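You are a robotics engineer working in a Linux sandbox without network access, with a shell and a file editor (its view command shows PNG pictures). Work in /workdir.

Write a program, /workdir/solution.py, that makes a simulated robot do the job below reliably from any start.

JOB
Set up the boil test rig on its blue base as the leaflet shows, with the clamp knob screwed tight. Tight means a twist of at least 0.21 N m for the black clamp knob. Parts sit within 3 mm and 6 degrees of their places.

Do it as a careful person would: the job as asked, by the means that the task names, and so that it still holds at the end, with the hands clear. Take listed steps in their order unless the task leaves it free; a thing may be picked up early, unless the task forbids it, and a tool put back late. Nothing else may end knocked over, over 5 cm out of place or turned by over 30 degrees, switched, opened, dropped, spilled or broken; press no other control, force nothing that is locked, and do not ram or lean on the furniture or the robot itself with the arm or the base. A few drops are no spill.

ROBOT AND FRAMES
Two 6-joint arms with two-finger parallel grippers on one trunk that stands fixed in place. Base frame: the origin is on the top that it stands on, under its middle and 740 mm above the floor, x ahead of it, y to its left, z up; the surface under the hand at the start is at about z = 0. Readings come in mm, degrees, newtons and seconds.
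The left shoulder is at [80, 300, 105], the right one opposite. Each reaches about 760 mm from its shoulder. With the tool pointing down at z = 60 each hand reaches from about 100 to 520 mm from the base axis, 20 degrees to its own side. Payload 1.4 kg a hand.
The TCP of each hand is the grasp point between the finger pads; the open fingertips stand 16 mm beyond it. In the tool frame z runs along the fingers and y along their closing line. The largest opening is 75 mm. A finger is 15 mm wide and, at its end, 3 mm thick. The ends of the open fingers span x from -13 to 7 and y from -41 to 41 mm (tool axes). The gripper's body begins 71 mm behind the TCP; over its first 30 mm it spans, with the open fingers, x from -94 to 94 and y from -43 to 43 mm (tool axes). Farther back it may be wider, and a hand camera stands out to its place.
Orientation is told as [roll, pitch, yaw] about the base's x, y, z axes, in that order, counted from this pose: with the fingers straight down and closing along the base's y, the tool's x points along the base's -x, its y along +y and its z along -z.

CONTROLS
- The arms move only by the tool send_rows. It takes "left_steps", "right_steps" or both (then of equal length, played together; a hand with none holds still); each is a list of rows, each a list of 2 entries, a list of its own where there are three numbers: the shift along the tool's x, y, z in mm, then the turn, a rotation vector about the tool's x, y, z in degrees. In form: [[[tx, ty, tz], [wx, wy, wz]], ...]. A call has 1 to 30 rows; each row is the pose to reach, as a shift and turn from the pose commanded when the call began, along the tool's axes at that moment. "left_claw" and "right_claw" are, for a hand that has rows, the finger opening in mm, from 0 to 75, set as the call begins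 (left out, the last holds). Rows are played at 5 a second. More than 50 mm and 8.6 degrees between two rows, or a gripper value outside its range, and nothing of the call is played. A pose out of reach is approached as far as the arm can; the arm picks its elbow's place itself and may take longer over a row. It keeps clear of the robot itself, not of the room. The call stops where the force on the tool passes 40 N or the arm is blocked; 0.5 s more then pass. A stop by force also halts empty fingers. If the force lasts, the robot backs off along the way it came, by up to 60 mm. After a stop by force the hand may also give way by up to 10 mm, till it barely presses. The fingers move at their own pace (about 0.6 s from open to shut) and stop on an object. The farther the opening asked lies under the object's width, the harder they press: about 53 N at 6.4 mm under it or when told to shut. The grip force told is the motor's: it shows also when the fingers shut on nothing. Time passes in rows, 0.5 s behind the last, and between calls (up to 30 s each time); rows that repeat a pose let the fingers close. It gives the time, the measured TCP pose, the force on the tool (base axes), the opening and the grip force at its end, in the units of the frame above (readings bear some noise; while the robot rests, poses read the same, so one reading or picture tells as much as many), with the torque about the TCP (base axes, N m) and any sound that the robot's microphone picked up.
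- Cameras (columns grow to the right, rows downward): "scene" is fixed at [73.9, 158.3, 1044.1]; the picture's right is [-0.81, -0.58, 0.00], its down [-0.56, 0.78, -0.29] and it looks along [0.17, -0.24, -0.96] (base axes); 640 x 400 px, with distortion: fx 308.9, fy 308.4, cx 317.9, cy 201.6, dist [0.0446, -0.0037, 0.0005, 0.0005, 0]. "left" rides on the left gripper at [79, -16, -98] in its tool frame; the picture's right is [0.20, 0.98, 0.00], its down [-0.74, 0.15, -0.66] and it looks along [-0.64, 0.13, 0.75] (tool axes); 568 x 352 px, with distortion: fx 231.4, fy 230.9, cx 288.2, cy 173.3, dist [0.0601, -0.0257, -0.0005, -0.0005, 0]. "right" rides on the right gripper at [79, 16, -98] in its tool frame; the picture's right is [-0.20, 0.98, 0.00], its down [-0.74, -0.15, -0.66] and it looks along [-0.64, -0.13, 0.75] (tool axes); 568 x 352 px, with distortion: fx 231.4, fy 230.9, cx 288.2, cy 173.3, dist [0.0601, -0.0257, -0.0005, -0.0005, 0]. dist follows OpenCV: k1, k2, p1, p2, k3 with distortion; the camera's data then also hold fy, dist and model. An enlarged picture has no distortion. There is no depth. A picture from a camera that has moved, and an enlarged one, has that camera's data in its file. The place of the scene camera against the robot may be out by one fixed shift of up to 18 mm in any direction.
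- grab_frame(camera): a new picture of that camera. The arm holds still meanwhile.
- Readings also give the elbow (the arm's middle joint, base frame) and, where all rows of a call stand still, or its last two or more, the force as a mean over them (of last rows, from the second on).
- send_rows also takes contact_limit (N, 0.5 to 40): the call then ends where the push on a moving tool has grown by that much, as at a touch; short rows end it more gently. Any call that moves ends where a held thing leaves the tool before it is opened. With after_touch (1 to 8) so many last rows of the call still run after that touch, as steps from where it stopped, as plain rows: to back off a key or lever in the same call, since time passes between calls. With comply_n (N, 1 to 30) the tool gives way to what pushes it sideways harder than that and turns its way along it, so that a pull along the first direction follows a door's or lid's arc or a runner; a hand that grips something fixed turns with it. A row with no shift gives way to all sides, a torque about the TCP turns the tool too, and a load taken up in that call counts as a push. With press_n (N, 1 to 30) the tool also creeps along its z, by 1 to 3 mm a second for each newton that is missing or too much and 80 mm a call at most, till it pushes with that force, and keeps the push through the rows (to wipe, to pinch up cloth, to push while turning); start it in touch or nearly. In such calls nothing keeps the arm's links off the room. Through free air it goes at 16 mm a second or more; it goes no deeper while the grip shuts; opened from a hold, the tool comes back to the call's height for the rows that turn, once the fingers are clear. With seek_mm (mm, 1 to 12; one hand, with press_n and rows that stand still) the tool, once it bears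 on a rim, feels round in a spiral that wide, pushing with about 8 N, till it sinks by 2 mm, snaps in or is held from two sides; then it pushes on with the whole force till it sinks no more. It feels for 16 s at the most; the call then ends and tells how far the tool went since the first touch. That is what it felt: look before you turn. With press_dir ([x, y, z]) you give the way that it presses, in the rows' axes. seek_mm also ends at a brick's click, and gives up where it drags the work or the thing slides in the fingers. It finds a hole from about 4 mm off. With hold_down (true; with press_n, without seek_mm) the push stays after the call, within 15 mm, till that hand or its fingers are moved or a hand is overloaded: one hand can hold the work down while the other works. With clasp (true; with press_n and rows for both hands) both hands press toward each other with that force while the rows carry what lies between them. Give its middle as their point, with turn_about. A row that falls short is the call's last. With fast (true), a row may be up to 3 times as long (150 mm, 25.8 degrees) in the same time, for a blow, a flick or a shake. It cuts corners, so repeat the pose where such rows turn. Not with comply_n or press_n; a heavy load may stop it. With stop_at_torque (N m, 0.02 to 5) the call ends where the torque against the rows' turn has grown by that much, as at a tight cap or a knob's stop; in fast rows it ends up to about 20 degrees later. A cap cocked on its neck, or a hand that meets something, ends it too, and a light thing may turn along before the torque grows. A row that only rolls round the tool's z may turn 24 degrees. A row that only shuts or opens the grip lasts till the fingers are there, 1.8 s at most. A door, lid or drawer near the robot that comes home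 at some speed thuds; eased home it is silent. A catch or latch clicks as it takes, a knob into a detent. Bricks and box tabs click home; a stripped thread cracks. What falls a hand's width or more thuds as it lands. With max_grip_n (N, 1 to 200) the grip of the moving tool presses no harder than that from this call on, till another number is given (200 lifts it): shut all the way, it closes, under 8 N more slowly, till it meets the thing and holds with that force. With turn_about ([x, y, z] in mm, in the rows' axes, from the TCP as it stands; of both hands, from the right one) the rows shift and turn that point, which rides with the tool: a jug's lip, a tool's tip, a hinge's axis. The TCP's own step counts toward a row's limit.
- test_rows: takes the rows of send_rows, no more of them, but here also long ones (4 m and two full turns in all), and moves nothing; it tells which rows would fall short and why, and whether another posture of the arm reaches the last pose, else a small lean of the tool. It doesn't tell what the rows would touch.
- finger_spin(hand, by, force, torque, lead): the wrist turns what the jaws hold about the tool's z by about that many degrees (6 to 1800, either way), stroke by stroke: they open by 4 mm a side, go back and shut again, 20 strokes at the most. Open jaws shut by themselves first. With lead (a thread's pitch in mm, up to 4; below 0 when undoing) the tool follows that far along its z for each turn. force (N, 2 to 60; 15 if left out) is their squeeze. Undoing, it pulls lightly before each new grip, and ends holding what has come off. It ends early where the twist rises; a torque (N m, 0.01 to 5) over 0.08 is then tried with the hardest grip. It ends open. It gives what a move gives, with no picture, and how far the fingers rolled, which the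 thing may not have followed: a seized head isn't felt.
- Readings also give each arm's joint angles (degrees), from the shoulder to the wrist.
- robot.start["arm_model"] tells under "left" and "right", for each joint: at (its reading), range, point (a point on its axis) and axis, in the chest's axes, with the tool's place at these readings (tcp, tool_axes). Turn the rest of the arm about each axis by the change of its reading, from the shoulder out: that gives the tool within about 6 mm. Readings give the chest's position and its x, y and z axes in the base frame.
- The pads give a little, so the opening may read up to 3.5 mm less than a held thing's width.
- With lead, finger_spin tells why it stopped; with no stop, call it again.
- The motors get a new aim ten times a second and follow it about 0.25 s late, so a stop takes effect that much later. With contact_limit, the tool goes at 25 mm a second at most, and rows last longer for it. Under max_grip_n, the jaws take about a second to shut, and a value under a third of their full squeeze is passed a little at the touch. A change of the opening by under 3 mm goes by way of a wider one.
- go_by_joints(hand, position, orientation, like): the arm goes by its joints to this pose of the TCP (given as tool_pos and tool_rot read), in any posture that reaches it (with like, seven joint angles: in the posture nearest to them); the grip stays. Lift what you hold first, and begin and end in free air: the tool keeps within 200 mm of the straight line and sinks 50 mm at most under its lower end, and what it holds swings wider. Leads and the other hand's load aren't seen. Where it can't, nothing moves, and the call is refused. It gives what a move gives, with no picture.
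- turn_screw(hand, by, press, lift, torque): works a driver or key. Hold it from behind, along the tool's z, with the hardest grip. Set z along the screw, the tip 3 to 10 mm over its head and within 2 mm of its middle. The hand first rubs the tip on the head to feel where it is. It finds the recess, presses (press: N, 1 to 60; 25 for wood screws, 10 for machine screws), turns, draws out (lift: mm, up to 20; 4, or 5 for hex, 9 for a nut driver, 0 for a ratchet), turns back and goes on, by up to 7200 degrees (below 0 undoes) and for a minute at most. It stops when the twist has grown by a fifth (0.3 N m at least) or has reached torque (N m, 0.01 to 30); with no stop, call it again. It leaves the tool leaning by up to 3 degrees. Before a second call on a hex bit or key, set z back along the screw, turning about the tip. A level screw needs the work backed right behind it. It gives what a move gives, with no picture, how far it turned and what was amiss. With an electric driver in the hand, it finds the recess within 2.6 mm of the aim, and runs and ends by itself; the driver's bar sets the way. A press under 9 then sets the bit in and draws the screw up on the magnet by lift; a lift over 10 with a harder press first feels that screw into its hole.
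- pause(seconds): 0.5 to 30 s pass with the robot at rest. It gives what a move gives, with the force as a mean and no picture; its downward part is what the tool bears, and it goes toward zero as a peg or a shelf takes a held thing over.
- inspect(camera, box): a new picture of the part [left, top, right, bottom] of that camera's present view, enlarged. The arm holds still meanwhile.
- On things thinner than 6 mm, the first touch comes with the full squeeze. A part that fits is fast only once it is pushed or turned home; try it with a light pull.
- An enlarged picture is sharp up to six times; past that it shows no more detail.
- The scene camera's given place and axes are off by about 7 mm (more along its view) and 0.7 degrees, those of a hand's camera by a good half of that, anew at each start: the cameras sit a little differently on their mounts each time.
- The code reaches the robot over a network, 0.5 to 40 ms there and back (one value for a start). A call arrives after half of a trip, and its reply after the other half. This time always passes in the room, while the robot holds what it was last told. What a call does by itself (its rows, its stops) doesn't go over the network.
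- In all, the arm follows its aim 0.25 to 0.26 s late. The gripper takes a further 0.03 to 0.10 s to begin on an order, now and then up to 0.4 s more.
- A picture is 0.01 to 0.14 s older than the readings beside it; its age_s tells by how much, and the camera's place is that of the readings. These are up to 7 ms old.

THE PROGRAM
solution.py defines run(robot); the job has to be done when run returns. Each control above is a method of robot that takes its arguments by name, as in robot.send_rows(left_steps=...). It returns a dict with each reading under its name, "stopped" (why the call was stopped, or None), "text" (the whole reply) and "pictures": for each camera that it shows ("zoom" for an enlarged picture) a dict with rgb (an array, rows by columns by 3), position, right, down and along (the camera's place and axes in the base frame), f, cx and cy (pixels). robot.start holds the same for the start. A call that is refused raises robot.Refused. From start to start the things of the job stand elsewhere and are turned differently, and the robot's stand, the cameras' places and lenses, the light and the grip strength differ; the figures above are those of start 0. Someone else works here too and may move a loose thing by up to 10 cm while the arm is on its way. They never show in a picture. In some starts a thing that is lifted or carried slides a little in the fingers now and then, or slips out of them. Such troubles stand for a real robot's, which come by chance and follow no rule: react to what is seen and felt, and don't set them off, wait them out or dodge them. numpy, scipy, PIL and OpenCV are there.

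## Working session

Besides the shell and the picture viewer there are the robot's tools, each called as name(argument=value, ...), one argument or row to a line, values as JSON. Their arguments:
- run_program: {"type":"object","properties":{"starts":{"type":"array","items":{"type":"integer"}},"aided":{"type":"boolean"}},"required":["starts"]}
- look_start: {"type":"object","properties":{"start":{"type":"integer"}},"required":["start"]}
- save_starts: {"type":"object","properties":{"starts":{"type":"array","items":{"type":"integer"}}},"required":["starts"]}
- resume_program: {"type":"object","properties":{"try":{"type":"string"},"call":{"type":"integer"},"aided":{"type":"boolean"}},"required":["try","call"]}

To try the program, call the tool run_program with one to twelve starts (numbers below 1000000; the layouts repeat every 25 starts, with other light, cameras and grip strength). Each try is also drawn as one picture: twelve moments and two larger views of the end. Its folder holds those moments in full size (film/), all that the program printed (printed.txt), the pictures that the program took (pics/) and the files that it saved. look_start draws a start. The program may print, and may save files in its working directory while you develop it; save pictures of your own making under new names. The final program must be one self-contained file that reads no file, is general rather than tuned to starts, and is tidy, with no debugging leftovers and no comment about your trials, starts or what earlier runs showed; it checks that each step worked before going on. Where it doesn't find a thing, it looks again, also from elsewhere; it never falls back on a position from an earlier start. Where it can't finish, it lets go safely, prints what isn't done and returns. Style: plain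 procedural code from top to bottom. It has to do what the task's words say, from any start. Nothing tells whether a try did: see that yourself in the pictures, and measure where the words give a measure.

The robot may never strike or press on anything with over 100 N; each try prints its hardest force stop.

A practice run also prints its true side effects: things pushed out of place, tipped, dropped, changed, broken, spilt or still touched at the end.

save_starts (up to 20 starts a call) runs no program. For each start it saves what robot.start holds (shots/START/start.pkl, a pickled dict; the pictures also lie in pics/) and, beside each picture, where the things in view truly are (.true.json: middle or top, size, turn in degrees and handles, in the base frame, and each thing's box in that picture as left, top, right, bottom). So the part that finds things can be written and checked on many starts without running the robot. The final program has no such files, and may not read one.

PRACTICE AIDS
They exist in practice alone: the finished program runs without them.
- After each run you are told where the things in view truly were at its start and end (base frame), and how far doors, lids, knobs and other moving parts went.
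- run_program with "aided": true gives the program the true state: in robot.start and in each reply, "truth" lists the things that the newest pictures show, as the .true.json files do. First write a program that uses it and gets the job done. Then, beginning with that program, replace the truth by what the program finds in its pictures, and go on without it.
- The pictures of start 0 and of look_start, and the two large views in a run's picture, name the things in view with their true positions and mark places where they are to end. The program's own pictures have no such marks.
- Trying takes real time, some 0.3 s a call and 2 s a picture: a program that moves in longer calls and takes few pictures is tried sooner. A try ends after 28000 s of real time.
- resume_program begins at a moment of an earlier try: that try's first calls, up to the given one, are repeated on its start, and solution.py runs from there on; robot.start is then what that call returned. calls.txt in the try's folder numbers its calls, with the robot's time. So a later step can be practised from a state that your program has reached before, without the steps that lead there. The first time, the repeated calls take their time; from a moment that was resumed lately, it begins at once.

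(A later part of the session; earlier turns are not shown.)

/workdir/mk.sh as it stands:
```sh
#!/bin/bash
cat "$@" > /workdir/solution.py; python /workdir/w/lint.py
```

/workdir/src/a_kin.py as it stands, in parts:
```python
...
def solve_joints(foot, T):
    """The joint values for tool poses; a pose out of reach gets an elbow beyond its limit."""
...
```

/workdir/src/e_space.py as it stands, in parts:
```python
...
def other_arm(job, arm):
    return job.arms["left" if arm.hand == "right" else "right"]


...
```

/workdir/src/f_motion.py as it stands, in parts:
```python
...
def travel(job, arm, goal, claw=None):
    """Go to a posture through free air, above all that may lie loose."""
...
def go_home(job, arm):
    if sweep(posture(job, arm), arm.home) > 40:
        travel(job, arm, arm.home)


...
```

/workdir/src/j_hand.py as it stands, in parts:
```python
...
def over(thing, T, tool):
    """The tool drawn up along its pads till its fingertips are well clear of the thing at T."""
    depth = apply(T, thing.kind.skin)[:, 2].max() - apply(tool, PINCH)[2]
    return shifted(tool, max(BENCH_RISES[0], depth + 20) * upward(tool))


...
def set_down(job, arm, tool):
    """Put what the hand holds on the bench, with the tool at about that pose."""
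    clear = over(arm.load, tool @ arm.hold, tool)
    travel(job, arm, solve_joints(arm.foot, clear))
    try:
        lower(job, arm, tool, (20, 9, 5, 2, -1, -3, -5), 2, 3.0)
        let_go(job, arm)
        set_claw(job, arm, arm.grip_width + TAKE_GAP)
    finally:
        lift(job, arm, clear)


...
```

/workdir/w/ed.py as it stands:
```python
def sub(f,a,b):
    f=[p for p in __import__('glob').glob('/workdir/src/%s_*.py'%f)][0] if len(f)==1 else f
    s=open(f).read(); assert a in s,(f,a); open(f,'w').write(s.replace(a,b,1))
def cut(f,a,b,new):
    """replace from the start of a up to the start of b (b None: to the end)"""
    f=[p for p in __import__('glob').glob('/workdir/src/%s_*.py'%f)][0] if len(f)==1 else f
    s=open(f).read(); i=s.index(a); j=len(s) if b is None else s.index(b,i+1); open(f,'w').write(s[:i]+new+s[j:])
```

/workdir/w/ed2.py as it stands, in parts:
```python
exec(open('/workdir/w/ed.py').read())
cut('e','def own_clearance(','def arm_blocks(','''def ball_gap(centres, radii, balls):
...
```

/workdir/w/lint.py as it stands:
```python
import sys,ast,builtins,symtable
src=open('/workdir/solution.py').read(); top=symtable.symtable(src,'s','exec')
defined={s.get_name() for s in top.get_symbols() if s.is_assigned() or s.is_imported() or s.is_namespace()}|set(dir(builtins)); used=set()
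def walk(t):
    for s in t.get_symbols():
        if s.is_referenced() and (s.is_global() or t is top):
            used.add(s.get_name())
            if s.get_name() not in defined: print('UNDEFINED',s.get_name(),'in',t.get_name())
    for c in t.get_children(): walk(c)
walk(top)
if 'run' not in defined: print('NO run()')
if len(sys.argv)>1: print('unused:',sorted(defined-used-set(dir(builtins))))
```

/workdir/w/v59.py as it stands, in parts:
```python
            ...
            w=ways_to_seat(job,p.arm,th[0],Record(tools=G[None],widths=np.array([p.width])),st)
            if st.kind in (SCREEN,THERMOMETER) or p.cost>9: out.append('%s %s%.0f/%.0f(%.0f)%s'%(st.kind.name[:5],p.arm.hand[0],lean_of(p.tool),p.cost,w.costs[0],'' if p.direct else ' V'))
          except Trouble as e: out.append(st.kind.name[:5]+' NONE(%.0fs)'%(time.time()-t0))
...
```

```bash
cd /workdir && cat src/e_space.py
```

```text
# ---------------------------------------------------------------- the robot's body and the room around it
# The robot is a set of balls (x, y, z, radius); all that it must keep clear of is a list of blocks.

def beads(a, b, radius, count):
    return np.column_stack([np.linspace(a, b, count), np.full(count, float(radius))])


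FINGER_SECTIONS = np.array([(16, -5, -0.45, 2.25), (-10.6, -29, 0.4, 7.1), (-27, -42, 1.2, 14), (-49, -85, 2.3, 23),
                            (-64, -95, 2.5, 26)])
PINCH = np.array([1.0, 0.0, 10.0])
WIDEST = 75.0


def finger_beads(z):
    back, inner, outer = (np.interp(-z, -FINGER_SECTIONS[:, 0], column) for column in FINGER_SECTIONS.T[1:])
    r = (outer - inner) / 2
    return beads((7 - r, inner + r, z), (back + r, inner + r, z), r, 2 + int((7 - back - 2 * r) / max(1.7 * r, 4.5)))


FINGER_BALLS = np.vstack([finger_beads(z) for z in (14.6, 10, 5, -1, -8, -16, -25, -36, -48, -60)])
PALM_BALLS = np.vstack([beads((x, -32, -72), (x, 32, -72), 21, 4) for x in (-78, -55, -32, -9)]
                       + [beads((x, -42, -60), (x, 42, -60), 7, 8) for x in (-91, 4)]
                       + [beads((-44, 0, -100), (-44, 0, -190), 33, 4)])
LINK_BALLS = {1: beads((0, 0, 150), (0, 0, 264), 50, 4), 2: beads((5, 0, 50), (215, 0, 60), 47, 6),
              3: np.array([(0, 0, 0, 46), (35, 0, 45, 38), (74, 0, 56, 42), (74, 0, 0, 38.0)])}
MAST = [drum(52, 0, 48, (-5, 0)), drum(40, 48, 130, (-10, 0)), block((-88, 0, 330), (28, 28, 250), 28, turn(-Y * 18.6)),
        box((-220, -90, 560), (-30, 90, 800))]
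FOOT_BLOCKS = [box((-40, -102, 0), (38, 102, 7)), drum(46, 0, 150, (6, 0))]
FOOT_ZONE = np.vstack([balls for y in (-300, 300)
                       for balls in (beads((68, y - 79, 38), (68, y + 79, 38), 35, 7), [(60, y, 107, 50)])])
SHOULDER_ZONE = np.array([(-9, 0, 2, 57), (-14, 0, 45, 52), (-10, 0, 90, 48), (0, 0, 135, 45.0)])
TABLE = box((-2000, -2000, -500), (2000, 2000, 0))


def gripper_mesh(opening):
    finger = loft([[(7, opening / 2 + outer, z), (back, opening / 2 + outer, z), (back, opening / 2 + inner, z),
                    (7, opening / 2 + inner, z)] for z, back, inner, outer in FINGER_SECTIONS[::-1]])
    other = finger[0] * [1, -1, 1], finger[1][:, ::-1]
    return mesh(finger, other, prism([(52, 48, -88), (52, 48, -56)], (-43, 0)),
                lathe([(30, -200), (30, -88)], (-44, 0), sides=8))


def hand_balls(arm, opening):
    """The fingers, and the palm with its camera, in the tool's frame."""
    finger = FINGER_BALLS + [0, opening / 2, 0, 0]
    camera = arm.given_mount[:3, 3] - 13 * arm.given_mount[:3, 2]
    return [np.vstack([finger, finger * [1, -1, 1, 1]]),
            np.vstack([PALM_BALLS, beads((-14, 0, -120), camera - 8 * Z, 11, 8), [(*camera, 21)]])]


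def link_balls(frames):
    return np.concatenate([apply(frames[k], balls[:, :3]) for k, balls in LINK_BALLS.items()], -2), \
        np.concatenate([balls[:, 3] for balls in LINK_BALLS.values()])


def ball_gap(centres, radii, balls):
    """How far each set of balls, given by centres and radii, keeps from these other balls."""
    centres = centres.astype(np.float32)
    squares = (centres ** 2).sum(-1)[..., None] - 2 * centres @ balls[:, :3].T + (balls[:, :3] ** 2).sum(1)
    return ((np.sqrt(np.abs(squares)) - balls[:, 3]).min(-1) - radii).min(-1)


def own_clearance(arm, q):
    """How far the hand keeps from the zones round the feet and shoulders that the robot will not enter."""
    frames = chain(arm.foot, q)
    back = inverse(frames[-1])
    feet, shoulder = apply(back, FOOT_ZONE[:, :3]), apply(back @ frames[1], SHOULDER_ZONE[:, :3])
    return ball_gap(np.concatenate([feet, shoulder], -2), np.r_[FOOT_ZONE[:, 3], SHOULDER_ZONE[:, 3]], arm.hull)


def arm_blocks(arm, q, opening=WIDEST):
    """An arm in that posture, as something for the other arm to keep clear of."""
    frames = chain(arm.foot, q)
    half = opening / 2
    palm = [box((-95, -half - 28, -92), (10, half + 28, -30)), box((-45, -half - 15, -30), (8, half + 15, 17)),
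            drum(32, -200, -88, (-44, 0)), box((-14, -32, -132), (104, 32, -92))]
    return moved(frames[-1], palm) + [drum(r, p[2] - r, p[2] + r, p[:2]) for p, r in zip(*link_balls(frames))]


def stacked(blocks):
    frames, halves, corners = (np.array(column, np.float32) for column in zip(*blocks))
    return frames[:, :3, 3], frames[:, :3, :3], halves, corners, (np.abs(frames[:, :3, :3]) @ halves[..., None])[..., 0]


def from_corner(a, b):
    """The distance from a square corner of what lies a and b outside its two sides; inside, it is below zero."""
    return np.sqrt(np.maximum(a, 0) ** 2 + np.maximum(b, 0) ** 2) + np.minimum(np.maximum(a, b), 0)


def clearance(balls, radii, stack, enough):
    """How far each set of balls (sets x balls x 3) keeps from the stacked blocks, counted up to enough."""
    centres, axes, halves, corners, extents = stack
    balls, radii = balls.astype(np.float32), np.asarray(radii, np.float32)
    low, high = (balls - radii[..., None]).min(1) - enough, (balls + radii[..., None]).max(1) + enough
    pairs = np.argwhere(((low[:, None] < centres + extents) & (high[:, None] > centres - extents)).all(2))
    least = np.full(len(balls), float(enough))
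    for first in range(0, len(pairs), 1000):
        i, k = pairs[first:first + 1000].T
        out = np.abs((balls[i] - centres[k, None]) @ axes[k]) - halves[k, None]
        a, b, up = out[..., 0] + corners[k, None], out[..., 1] + corners[k, None], out[..., 2]
        far = from_corner(from_corner(a, b) - corners[k, None], up)
        np.minimum.at(least, i, (far - radii).min(1))
    return least


def arm_clearance(arm, q, groups, stack, enough):
    """How far the arm and the groups of balls on its tool keep from the blocks, in each posture."""
    frames = chain(arm.foot, q)
    sets = [link_balls(frames)] + [(apply(frames[-1], group[:, :3]), group[:, 3]) for group in groups]
    return np.min([clearance(balls, radii, stack, enough) for balls, radii in sets], 0)


def supports(job):
    return [TABLE] + (moved(job.bench, [BOARD]) if job.base else [])


def obstacles(job, *without):
    """All that stands on or around the bench, the arms aside."""
    blocks = MAST + [b for arm in job.arms.values() for b in moved(arm.foot, FOOT_BLOCKS)]
    if job.base:
        blocks += moved(job.bench, FURNITURE + ([] if job.leaflet else [LEAFLET_ROOM]))
    return blocks + [b for thing in job.things if not thing.held and thing not in without
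                     for b in moved(thing.pose, thing.kind.blocks)]


def other_arm(job, arm):
    return job.arms["left" if arm.hand == "right" else "right"]


# ---------------------------------------------------------------- paths

SWEEP = np.array([7.0, 7.0, 6.0, 4.5, 3.5, 2.5])
MARGIN = 14.0
OVER_LOOSE_PARTS = box((-2000, -2000, -500), (2000, 2000, 62))


def sweep(a, b):
    """About how many millimetres the hand sweeps between two postures."""
    return np.linalg.norm((a - b) * SWEEP, axis=-1)


def find_path(job, arm, start, goal, groups, stack):
    """Postures from start to goal, high over the bench, with free ways between; margins shrink near the ends."""
    ends, stacks = np.array([start, goal]), (stack, stacked([OVER_LOOSE_PARTS]))
    at_ends = np.array([arm_clearance(arm, ends, groups, blocks, MARGIN) for blocks in stacks])
    least_room = min(2, room_of(arm, ends).min() - 0.5)
    raised = shifted(chain(arm.foot, ends)[-1], np.array([20, 45, 90])[:, None, None] * Z)
    above = solve_joints(arm.foot, raised).reshape(-1, 6)

    def free(q, grace):
        need = np.minimum((at_ends[:, None] + 0.12 * np.maximum(sweep(q[:, None], ends) - grace, 0)).min(2), MARGIN) - 1
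        kept = [arm_clearance(arm, q, groups, blocks, MARGIN) for blocks in stacks]
        return (kept >= need).all(0) & (room_of(arm, q) >= least_room)

    def passable(a, b, grace):
        return free(np.linspace(a, b, 3 + int(sweep(a, b) / 14))[1:-1], grace).all()

    if passable(start, goal, 0):
        return ends
    for count, grace in ((120, 0), (250, 0), (300, 60)):
        mix, tuck = job.dice.uniform(-0.3, 1.3, (count, 1)).clip(0, 1), job.dice.uniform(0, 1, (count, 1)) ** 2
        nodes = start + mix * (goal - start)
        nodes += tuck * (arm.home - nodes) * [0, 1, 1, 0.5, 0.5, 0] + job.dice.normal(size=(count, 6)) * 50 / SWEEP
        nodes = np.vstack([above, np.clip(nodes, LOWEST + 8, HIGHEST - 8)])
        nodes = np.vstack([ends, nodes[free(nodes, grace)]])
        lengths, sound = sweep(nodes[:, None], nodes) + 30, set()
        for _ in range(count):
            before = dijkstra(lengths, indices=1, return_predecessors=True)[1]
            if before[0] < 0:
                break
            route = [0]
            while route[-1] != 1:
                route.append(before[route[-1]])
            for a, b in zip(route, route[1:]):
                if (a, b) not in sound and not passable(nodes[a], nodes[b], grace):
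                    lengths[a, b] = lengths[b, a] = np.inf
                    break
                sound.add((a, b))
            else:
                return nodes[route]
    arm.barred += [goal] * int(sweep(goal, arm.home) > 100)
    raise Trouble(f"no free way for the {arm.hand} arm")
```

```bash
cd /workdir && for s in 0 2 3 21; do echo "== $s"; cut -c1-190 runs/041_start$s/out.txt | head -50; done
```

```text
== 0
180 s probe arm r 11.4 bench   ! lies otherwise
198 s probe arm r 11.9 bench 220 s pass probe arm to l w12 cost -13.3 call 138 ok, hold off [ 0.9  0.6 -0.3 -0.1 -0.  -0.1] 3
-- laid wrong
277 s probe arm l 29.5 hand   ! the probe arm is not where it was
307 s probe arm l 29.0 hand 332 s pass probe arm to r w23 cost 13.4 call 211 ok, hold off [ 0.7  0.4  0.1  1.1  0.1 -0.2] 3
402 s probe arm l 2.0  442 s heat tile l 3.0  471 s pass heat tile to r w56 cost -13.6 call 308 ok, hold off [-0.   0.5 -0.1  0.7  1.3 -0.2] 3
-- laid wrong
533 s heat tile r 30.6 hand 564 s pass heat tile to l w56 cost 11.6 call 366 ok, hold off [ 0.6  0.4 -0.2 -0.2 -0.4  0. ] 3
631 s pot ring r 23.3 hand 657 s pass pot ring to l w12 cost -11.0 call 428 ok, hold off [-0.2 -0.2  0.3  0.2 -0.   0.2] 3
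-- laid wrong
719 s pot ring l 25.7 hand 754 s pass pot ring to r w23 cost 15.0 call 489 ok, hold off [-0.2 -0.   1.8  0.8 -0.7 -0.3] 3
826 s pot ring r 25.8 hand 851 s pass pot ring to l w66 cost 16.0 call 548 ok, hold off [-0.5  0.3  1.3  0.3 -0.1 -0. ] 3
920 s pot ring l 2.8  cpu 169
== 2
196 s lid l 2.6  218 s pass lid to r w58 cost -6.9 call 140 ok, hold off [-1.   0.4  0.5 -0.1  0.   0.1] 3
  STOP 260.9 ['travel', 'set_down', 'put_aside'] None
  ! 289 s probe arm r 2.2    ! no pass
  ! no pass
  ! no pass
  ! no pass
  ! no pass
  ! no pass
-- laid wrong
340 s probe arm l 0.5  399 s simmer ring l 1.0  428 s pass simmer ring to r w46 cost -11.7 call 282 ok, hold off [-0.2 -0.1 -0.3  0.8  1.   0.1] 3
-- laid wrong
488 s simmer ring l 28.4 hand 522 s pass simmer ring to r w46 cost 11.4 call 341 ok, hold off [-0.2  0.3 -0.2  0.2 -0.1 -0.1] 3
   held up at 2.9cpu 81
== 3
202 s lid l 2.6  227 s pass lid to r w58 cost -2.8 call 148 ok, hold off [ 0.6 -0.4  0.7  0.1 -0.1  0.2] 3
-- laid wrong
285 s lid l 26.0 hand 320 s pass lid to r w26 cost 8.3 call 207 ok, hold off [-0.4 -0.3  1.1  0.3 -0.8 -0. ] 3
cpu 78
== 21
197 s probe arm r 4.9 bench 225 s pass probe arm to l w12 cost -9.8 call 145 ok, hold off [ 0.5 -0.6 -0.4 -0.5  0.1 -0.2] 3
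-- laid wrong
286 s probe arm l 26.6 hand 315 s pass probe arm to r w23 cost 8.4 call 202 ok, hold off [0.1 0.1 0.2 0.3 1.2 0.1] 3
cpu 80
```

```bash
cd /workdir && python - <<'E'
exec(open('/workdir/w/ed.py').read())
sub('j','''    clear = over(arm.load, tool @ arm.hold, tool)
    travel(job, arm, solve_joints(arm.foot, clear))
''','''    clear = over(arm.load, tool @ arm.hold, tool)
    go_home(job, other_arm(job, arm))
    travel(job, arm, solve_joints(arm.foot, clear))
''')
sub('/workdir/w/v59.py',"'' if p.direct else ' V'","'' if p.route=='seat' else ' '+p.route.upper()")
E
cat w/dev.py | head -30; ./mk.sh src/*.py; cd w; (time timeout 560 python v59.py 0 1 2 3 4 5 6 7 8 9 10 11 12 > p0.txt 2>&1 &) ; time timeout 560 python v59.py 13 14 15 16 17 18 19 20 21 22 23 24 > p1.txt 2>&1; sleep 5; cat p0.txt p1.txt
```

```text
import sys,glob,pickle,time,os
for _f in sorted(glob.glob('/workdir/src/[a-y]_*.py')): exec(compile(open(_f).read(),_f,'exec'))
np.set_printoptions(precision=2,suppress=True,linewidth=200)
def load(n,s=None): return [e for f in sorted(glob.glob(glob.glob('/workdir/runs/%03d_start%s'%(n,'*' if s is None else s))[0]+'/log*.pkl')) for e in pickle.load(open(f,'rb'))]
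def shot(e):
    c,p=list(e['pictures'].items())[0]; p=dict(p); p['rgb']=cv2.imdecode(p['rgb'],1); return p
def campose(p): return pose(p['position'],Rotation.from_matrix(np.array([p['right'],p['down'],p['along']]).T).as_matrix())
def sheet(ims,cols,name='/workdir/w/a.png',size=None):
    size=size or (ims[0].shape[1],ims[0].shape[0])
    ims=[cv2.resize(i,size,interpolation=cv2.INTER_AREA) if (i.shape[1],i.shape[0])!=size else i for i in ims]
    while len(ims)%cols: ims.append(np.zeros_like(ims[0]))
    cv2.imwrite(name,np.vstack([np.hstack(ims[i:i+cols]) for i in range(0,len(ims),cols)])[...,::-1])
def gam(im,g=0.6): return (255*(im/255.)**g).astype(np.uint8)
def overlay(pic,items,scale=1,count=900,g=0.7,blockers=(),text=None,im=None):
    if im is None: im=cv2.resize(gam(pic['rgb'],g),None,fx=scale,fy=scale,interpolation=cv2.INTER_CUBIC)
    for k,(m,T) in enumerate(items):
        P,_,o,_=visible_edges(pic,m,T,count,blockers)
        for u,oo in zip((project(pic,apply(T,P))+0.5)*scale-0.5,o):
            x,y=int(round(u[0])),int(round(u[1])); im[y,x]=[(255,0,255),(0,255,0),(255,255,0),(0,255,255)][k%4] 
    if text: cv2.putText(im,text,(3,14),0,0.45,(255,255,255),1)
    return im
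def edge_samples(shape,eye,count,sharp=0.85):
    front=(shape["N"]@eye>shape["D"])[shape["sides"]]; outline=front[:,0]!=front[:,1]
    use=np.flatnonzero(outline|(front[:,0]&shape["fold"]))
    a,b=shape["V"][shape["ends"][use]].transpose(1,0,2)
    length=np.linalg.norm(np.cross(b-a,unit(a-eye)),axis=1)+1e-9; total=np.cumsum(length)
    spots=(np.arange(count)+0.5)*total[-1]/count; k=np.searchsorted(total,spots); t=(total[k]-spots)/length[k]
    P=b[k]-t[:,None]*(b-a)[k]; seen=~hidden(shape,eye,P)
    return shape['ends'][use][k][seen],t[seen],P[seen],unit(b-a)[k][seen]
def fit_shape(build,par,free,views,reach=(6,4,3,2,1.5,1.5),count=900,sig=1.5,pp=None):
0 [ 314 -120] therm r-8/4(2)|draft l45/2(0)|draft l45/1(0)
1 [ 314 -120] space l60/9(1)|probe r-0/11(inf) BENCH|therm r-38/4(1)|draft l45/2(0)|draft l45/1(0)
2 [314  80] therm l23/3(3)|draft l-23/4(1)|draft r68/4(2)
3 [314 180] therm r-23/3(1)|draft l38/3(1)|draft l7/6(1)
4 [314  80] therm l-30/3(1)|draft l-23/3(1)|draft r68/4(2)
5 [314  80] therm r-38/2(1)|draft l-23/4(1)|draft r68/4(2)
6 [ 314 -120] probe r15/11(inf) BENCH|therm r-38/3(1)|draft l45/2(0)|draft l45/1(0)
7 [314  80] pot r l23/12(inf) BENCH|therm r-30/3(1)|draft l-23/3(1)|draft r68/4(2)
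8 [314  80] wick ?|therm r23/6(inf) BENCH|draft l-23/4(1)|draft r68/4(2)
9 [314 180] therm l-30/2(1)|draft l38/3(1)|draft l7/6(1)
10 [314  80] therm r0/5(3)|draft l-23/3(1)|draft r68/4(2)
11 [314 130] pot ?|therm r-38/2(1)|draft l-23/3(1)|draft l7/6(1)
13 [ 314 -120] therm r-38/2(1)|draft l45/2(0)|draft l45/1(0)
14 [ 314 -120] therm r-15/3(2)|draft l45/2(0)|draft l45/1(0)
15 [ 314 -120] therm r-38/8(1)|draft l45/2(0)|draft l45/1(0)
16 [314 -20] space r-30/12(3)|bung r45/15(inf) BENCH|knob ?|therm l-15/2(1)|draft l38/3(0)|draft r68/4(2)
17 [264  80] heat  ?|therm l-22/3(1)|draft l-23/4(2)|draft r60/2(2)
18 [314 -20] therm r0/4(3)|draft l38/3(0)|draft l7/7(2)
19 [314  80] burne ?|therm r30/6(inf) BENCH|draft l-23/3(1)|draft r68/4(2)
20 [314  30] therm r-22/9(inf) BENCH|draft l38/5(1)|draft l7/6(1)
21 [314 -20] space r45/16(6) BENCH|therm r0/8(3)|draft l38/3(0)|draft l7/7(2)
22 [314 130] bung ?|therm r-38/2(1)|draft l-23/3(1)|draft l7/6(1)
23 [314  80] wick ?|therm r-38/2(1)|draft l-23/4(1)|draft r68/4(2)
24 [ 314 -120] probe r-0/11(inf) BENCH|therm r30/6(inf) BENCH|draft l45/2(0)|draft l45/1(0)
real	6m29.967s
user	5m59.156s
sys	0m5.907s
```

```bash
cd /workdir && tail -1 w/p0.txt; python w/wrapper.py; ./mk.sh src/*.py; python w/lint.py x; wc solution.py; grep -n "print(\|open(\|pickle" solution.py; head -30 solution.py
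```

```text
12 [ 314 -120] pot r r-0/12(inf) BENCH|therm r-24/2(1)|draft l45/2(0)|draft l45/1(0)
i237 AUTO
        for tool, width, cost in zip(taking.tools[able], usable.widths,
                                     usable.costs + (0 if in_place else onward[arm][able])):
unused: ['finger_beads', 'run', 'slanted']
  2513  16443 124779 solution.py
1071:def in_the_open(lens, points):
1094:        shown = in_the_open(arm.lens, (points - C[:, None, :3, 3]) @ C[:, :3, :3]).mean(1)
2227:            print(trouble)
2469:            print(trouble)
2499:                print(trouble)
2509:        print("Stopping:", trouble)
2513:    print("Not done: " + ", ".join(undone) if undone else "The rig is set up and its knob is tight.")
import math

import cv2
import numpy as np
from scipy.sparse.csgraph import dijkstra
from scipy.spatial.transform import Rotation


class Record:
    """A few named values."""

    def __init__(self, **values):
        self.__dict__.update(values)


class Trouble(Exception):
    """A step that could not be done as planned."""


# ---------------------------------------------------------------- poses
# A pose is a 4 x 4 matrix in millimetres, or an array of them; angles are in degrees.

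X, Y, Z = np.eye(3)
HANDS = ("left", "right")


def unit(v):
    v = np.asarray(v, float)
    return v / np.maximum(np.linalg.norm(v, axis=-1, keepdims=True), 1e-12)
```

```bash
cd /workdir && python - <<'E'
exec(open('/workdir/w/ed.py').read())
sub('i','''        for tool, width, cost in zip(taking.tools[able], usable.widths, usable.costs + (0 if in_place else onward[arm][able])):
''','''        totals = usable.costs + (0 if in_place else onward[arm][able])
        for tool, width, cost in zip(taking.tools[able], usable.widths, totals):
''')
E
python w/wrapper.py; ./mk.sh src/*.py; python w/lint.py x; python -c "import ast;ast.parse(open('solution.py').read())"; rm -rf w/src_bak10; cp -r src w/src_bak10; cp solution.py w/solution_042.py; grep -n "slanted\|finger_beads" solution.py
```

```text
unused: ['finger_beads', 'run', 'slanted']
595:def slanted(upright, angle):
625:    each.slanted = [slanted(each, side * angle) for angle in (8, 15, 22, 29) for side in (1, -1) if each.kind is SCREEN]
648:def finger_beads(z):
654:FINGER_BALLS = np.vstack([finger_beads(z) for z in (14.6, 10, 5, -1, -8, -16, -25, -36, -48, -60)])
2265:    options = [(ways_to_seat(job, arm, thing, only_hold(arm), way_in), way_in) for way_in in [step, *step.slanted]]
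```

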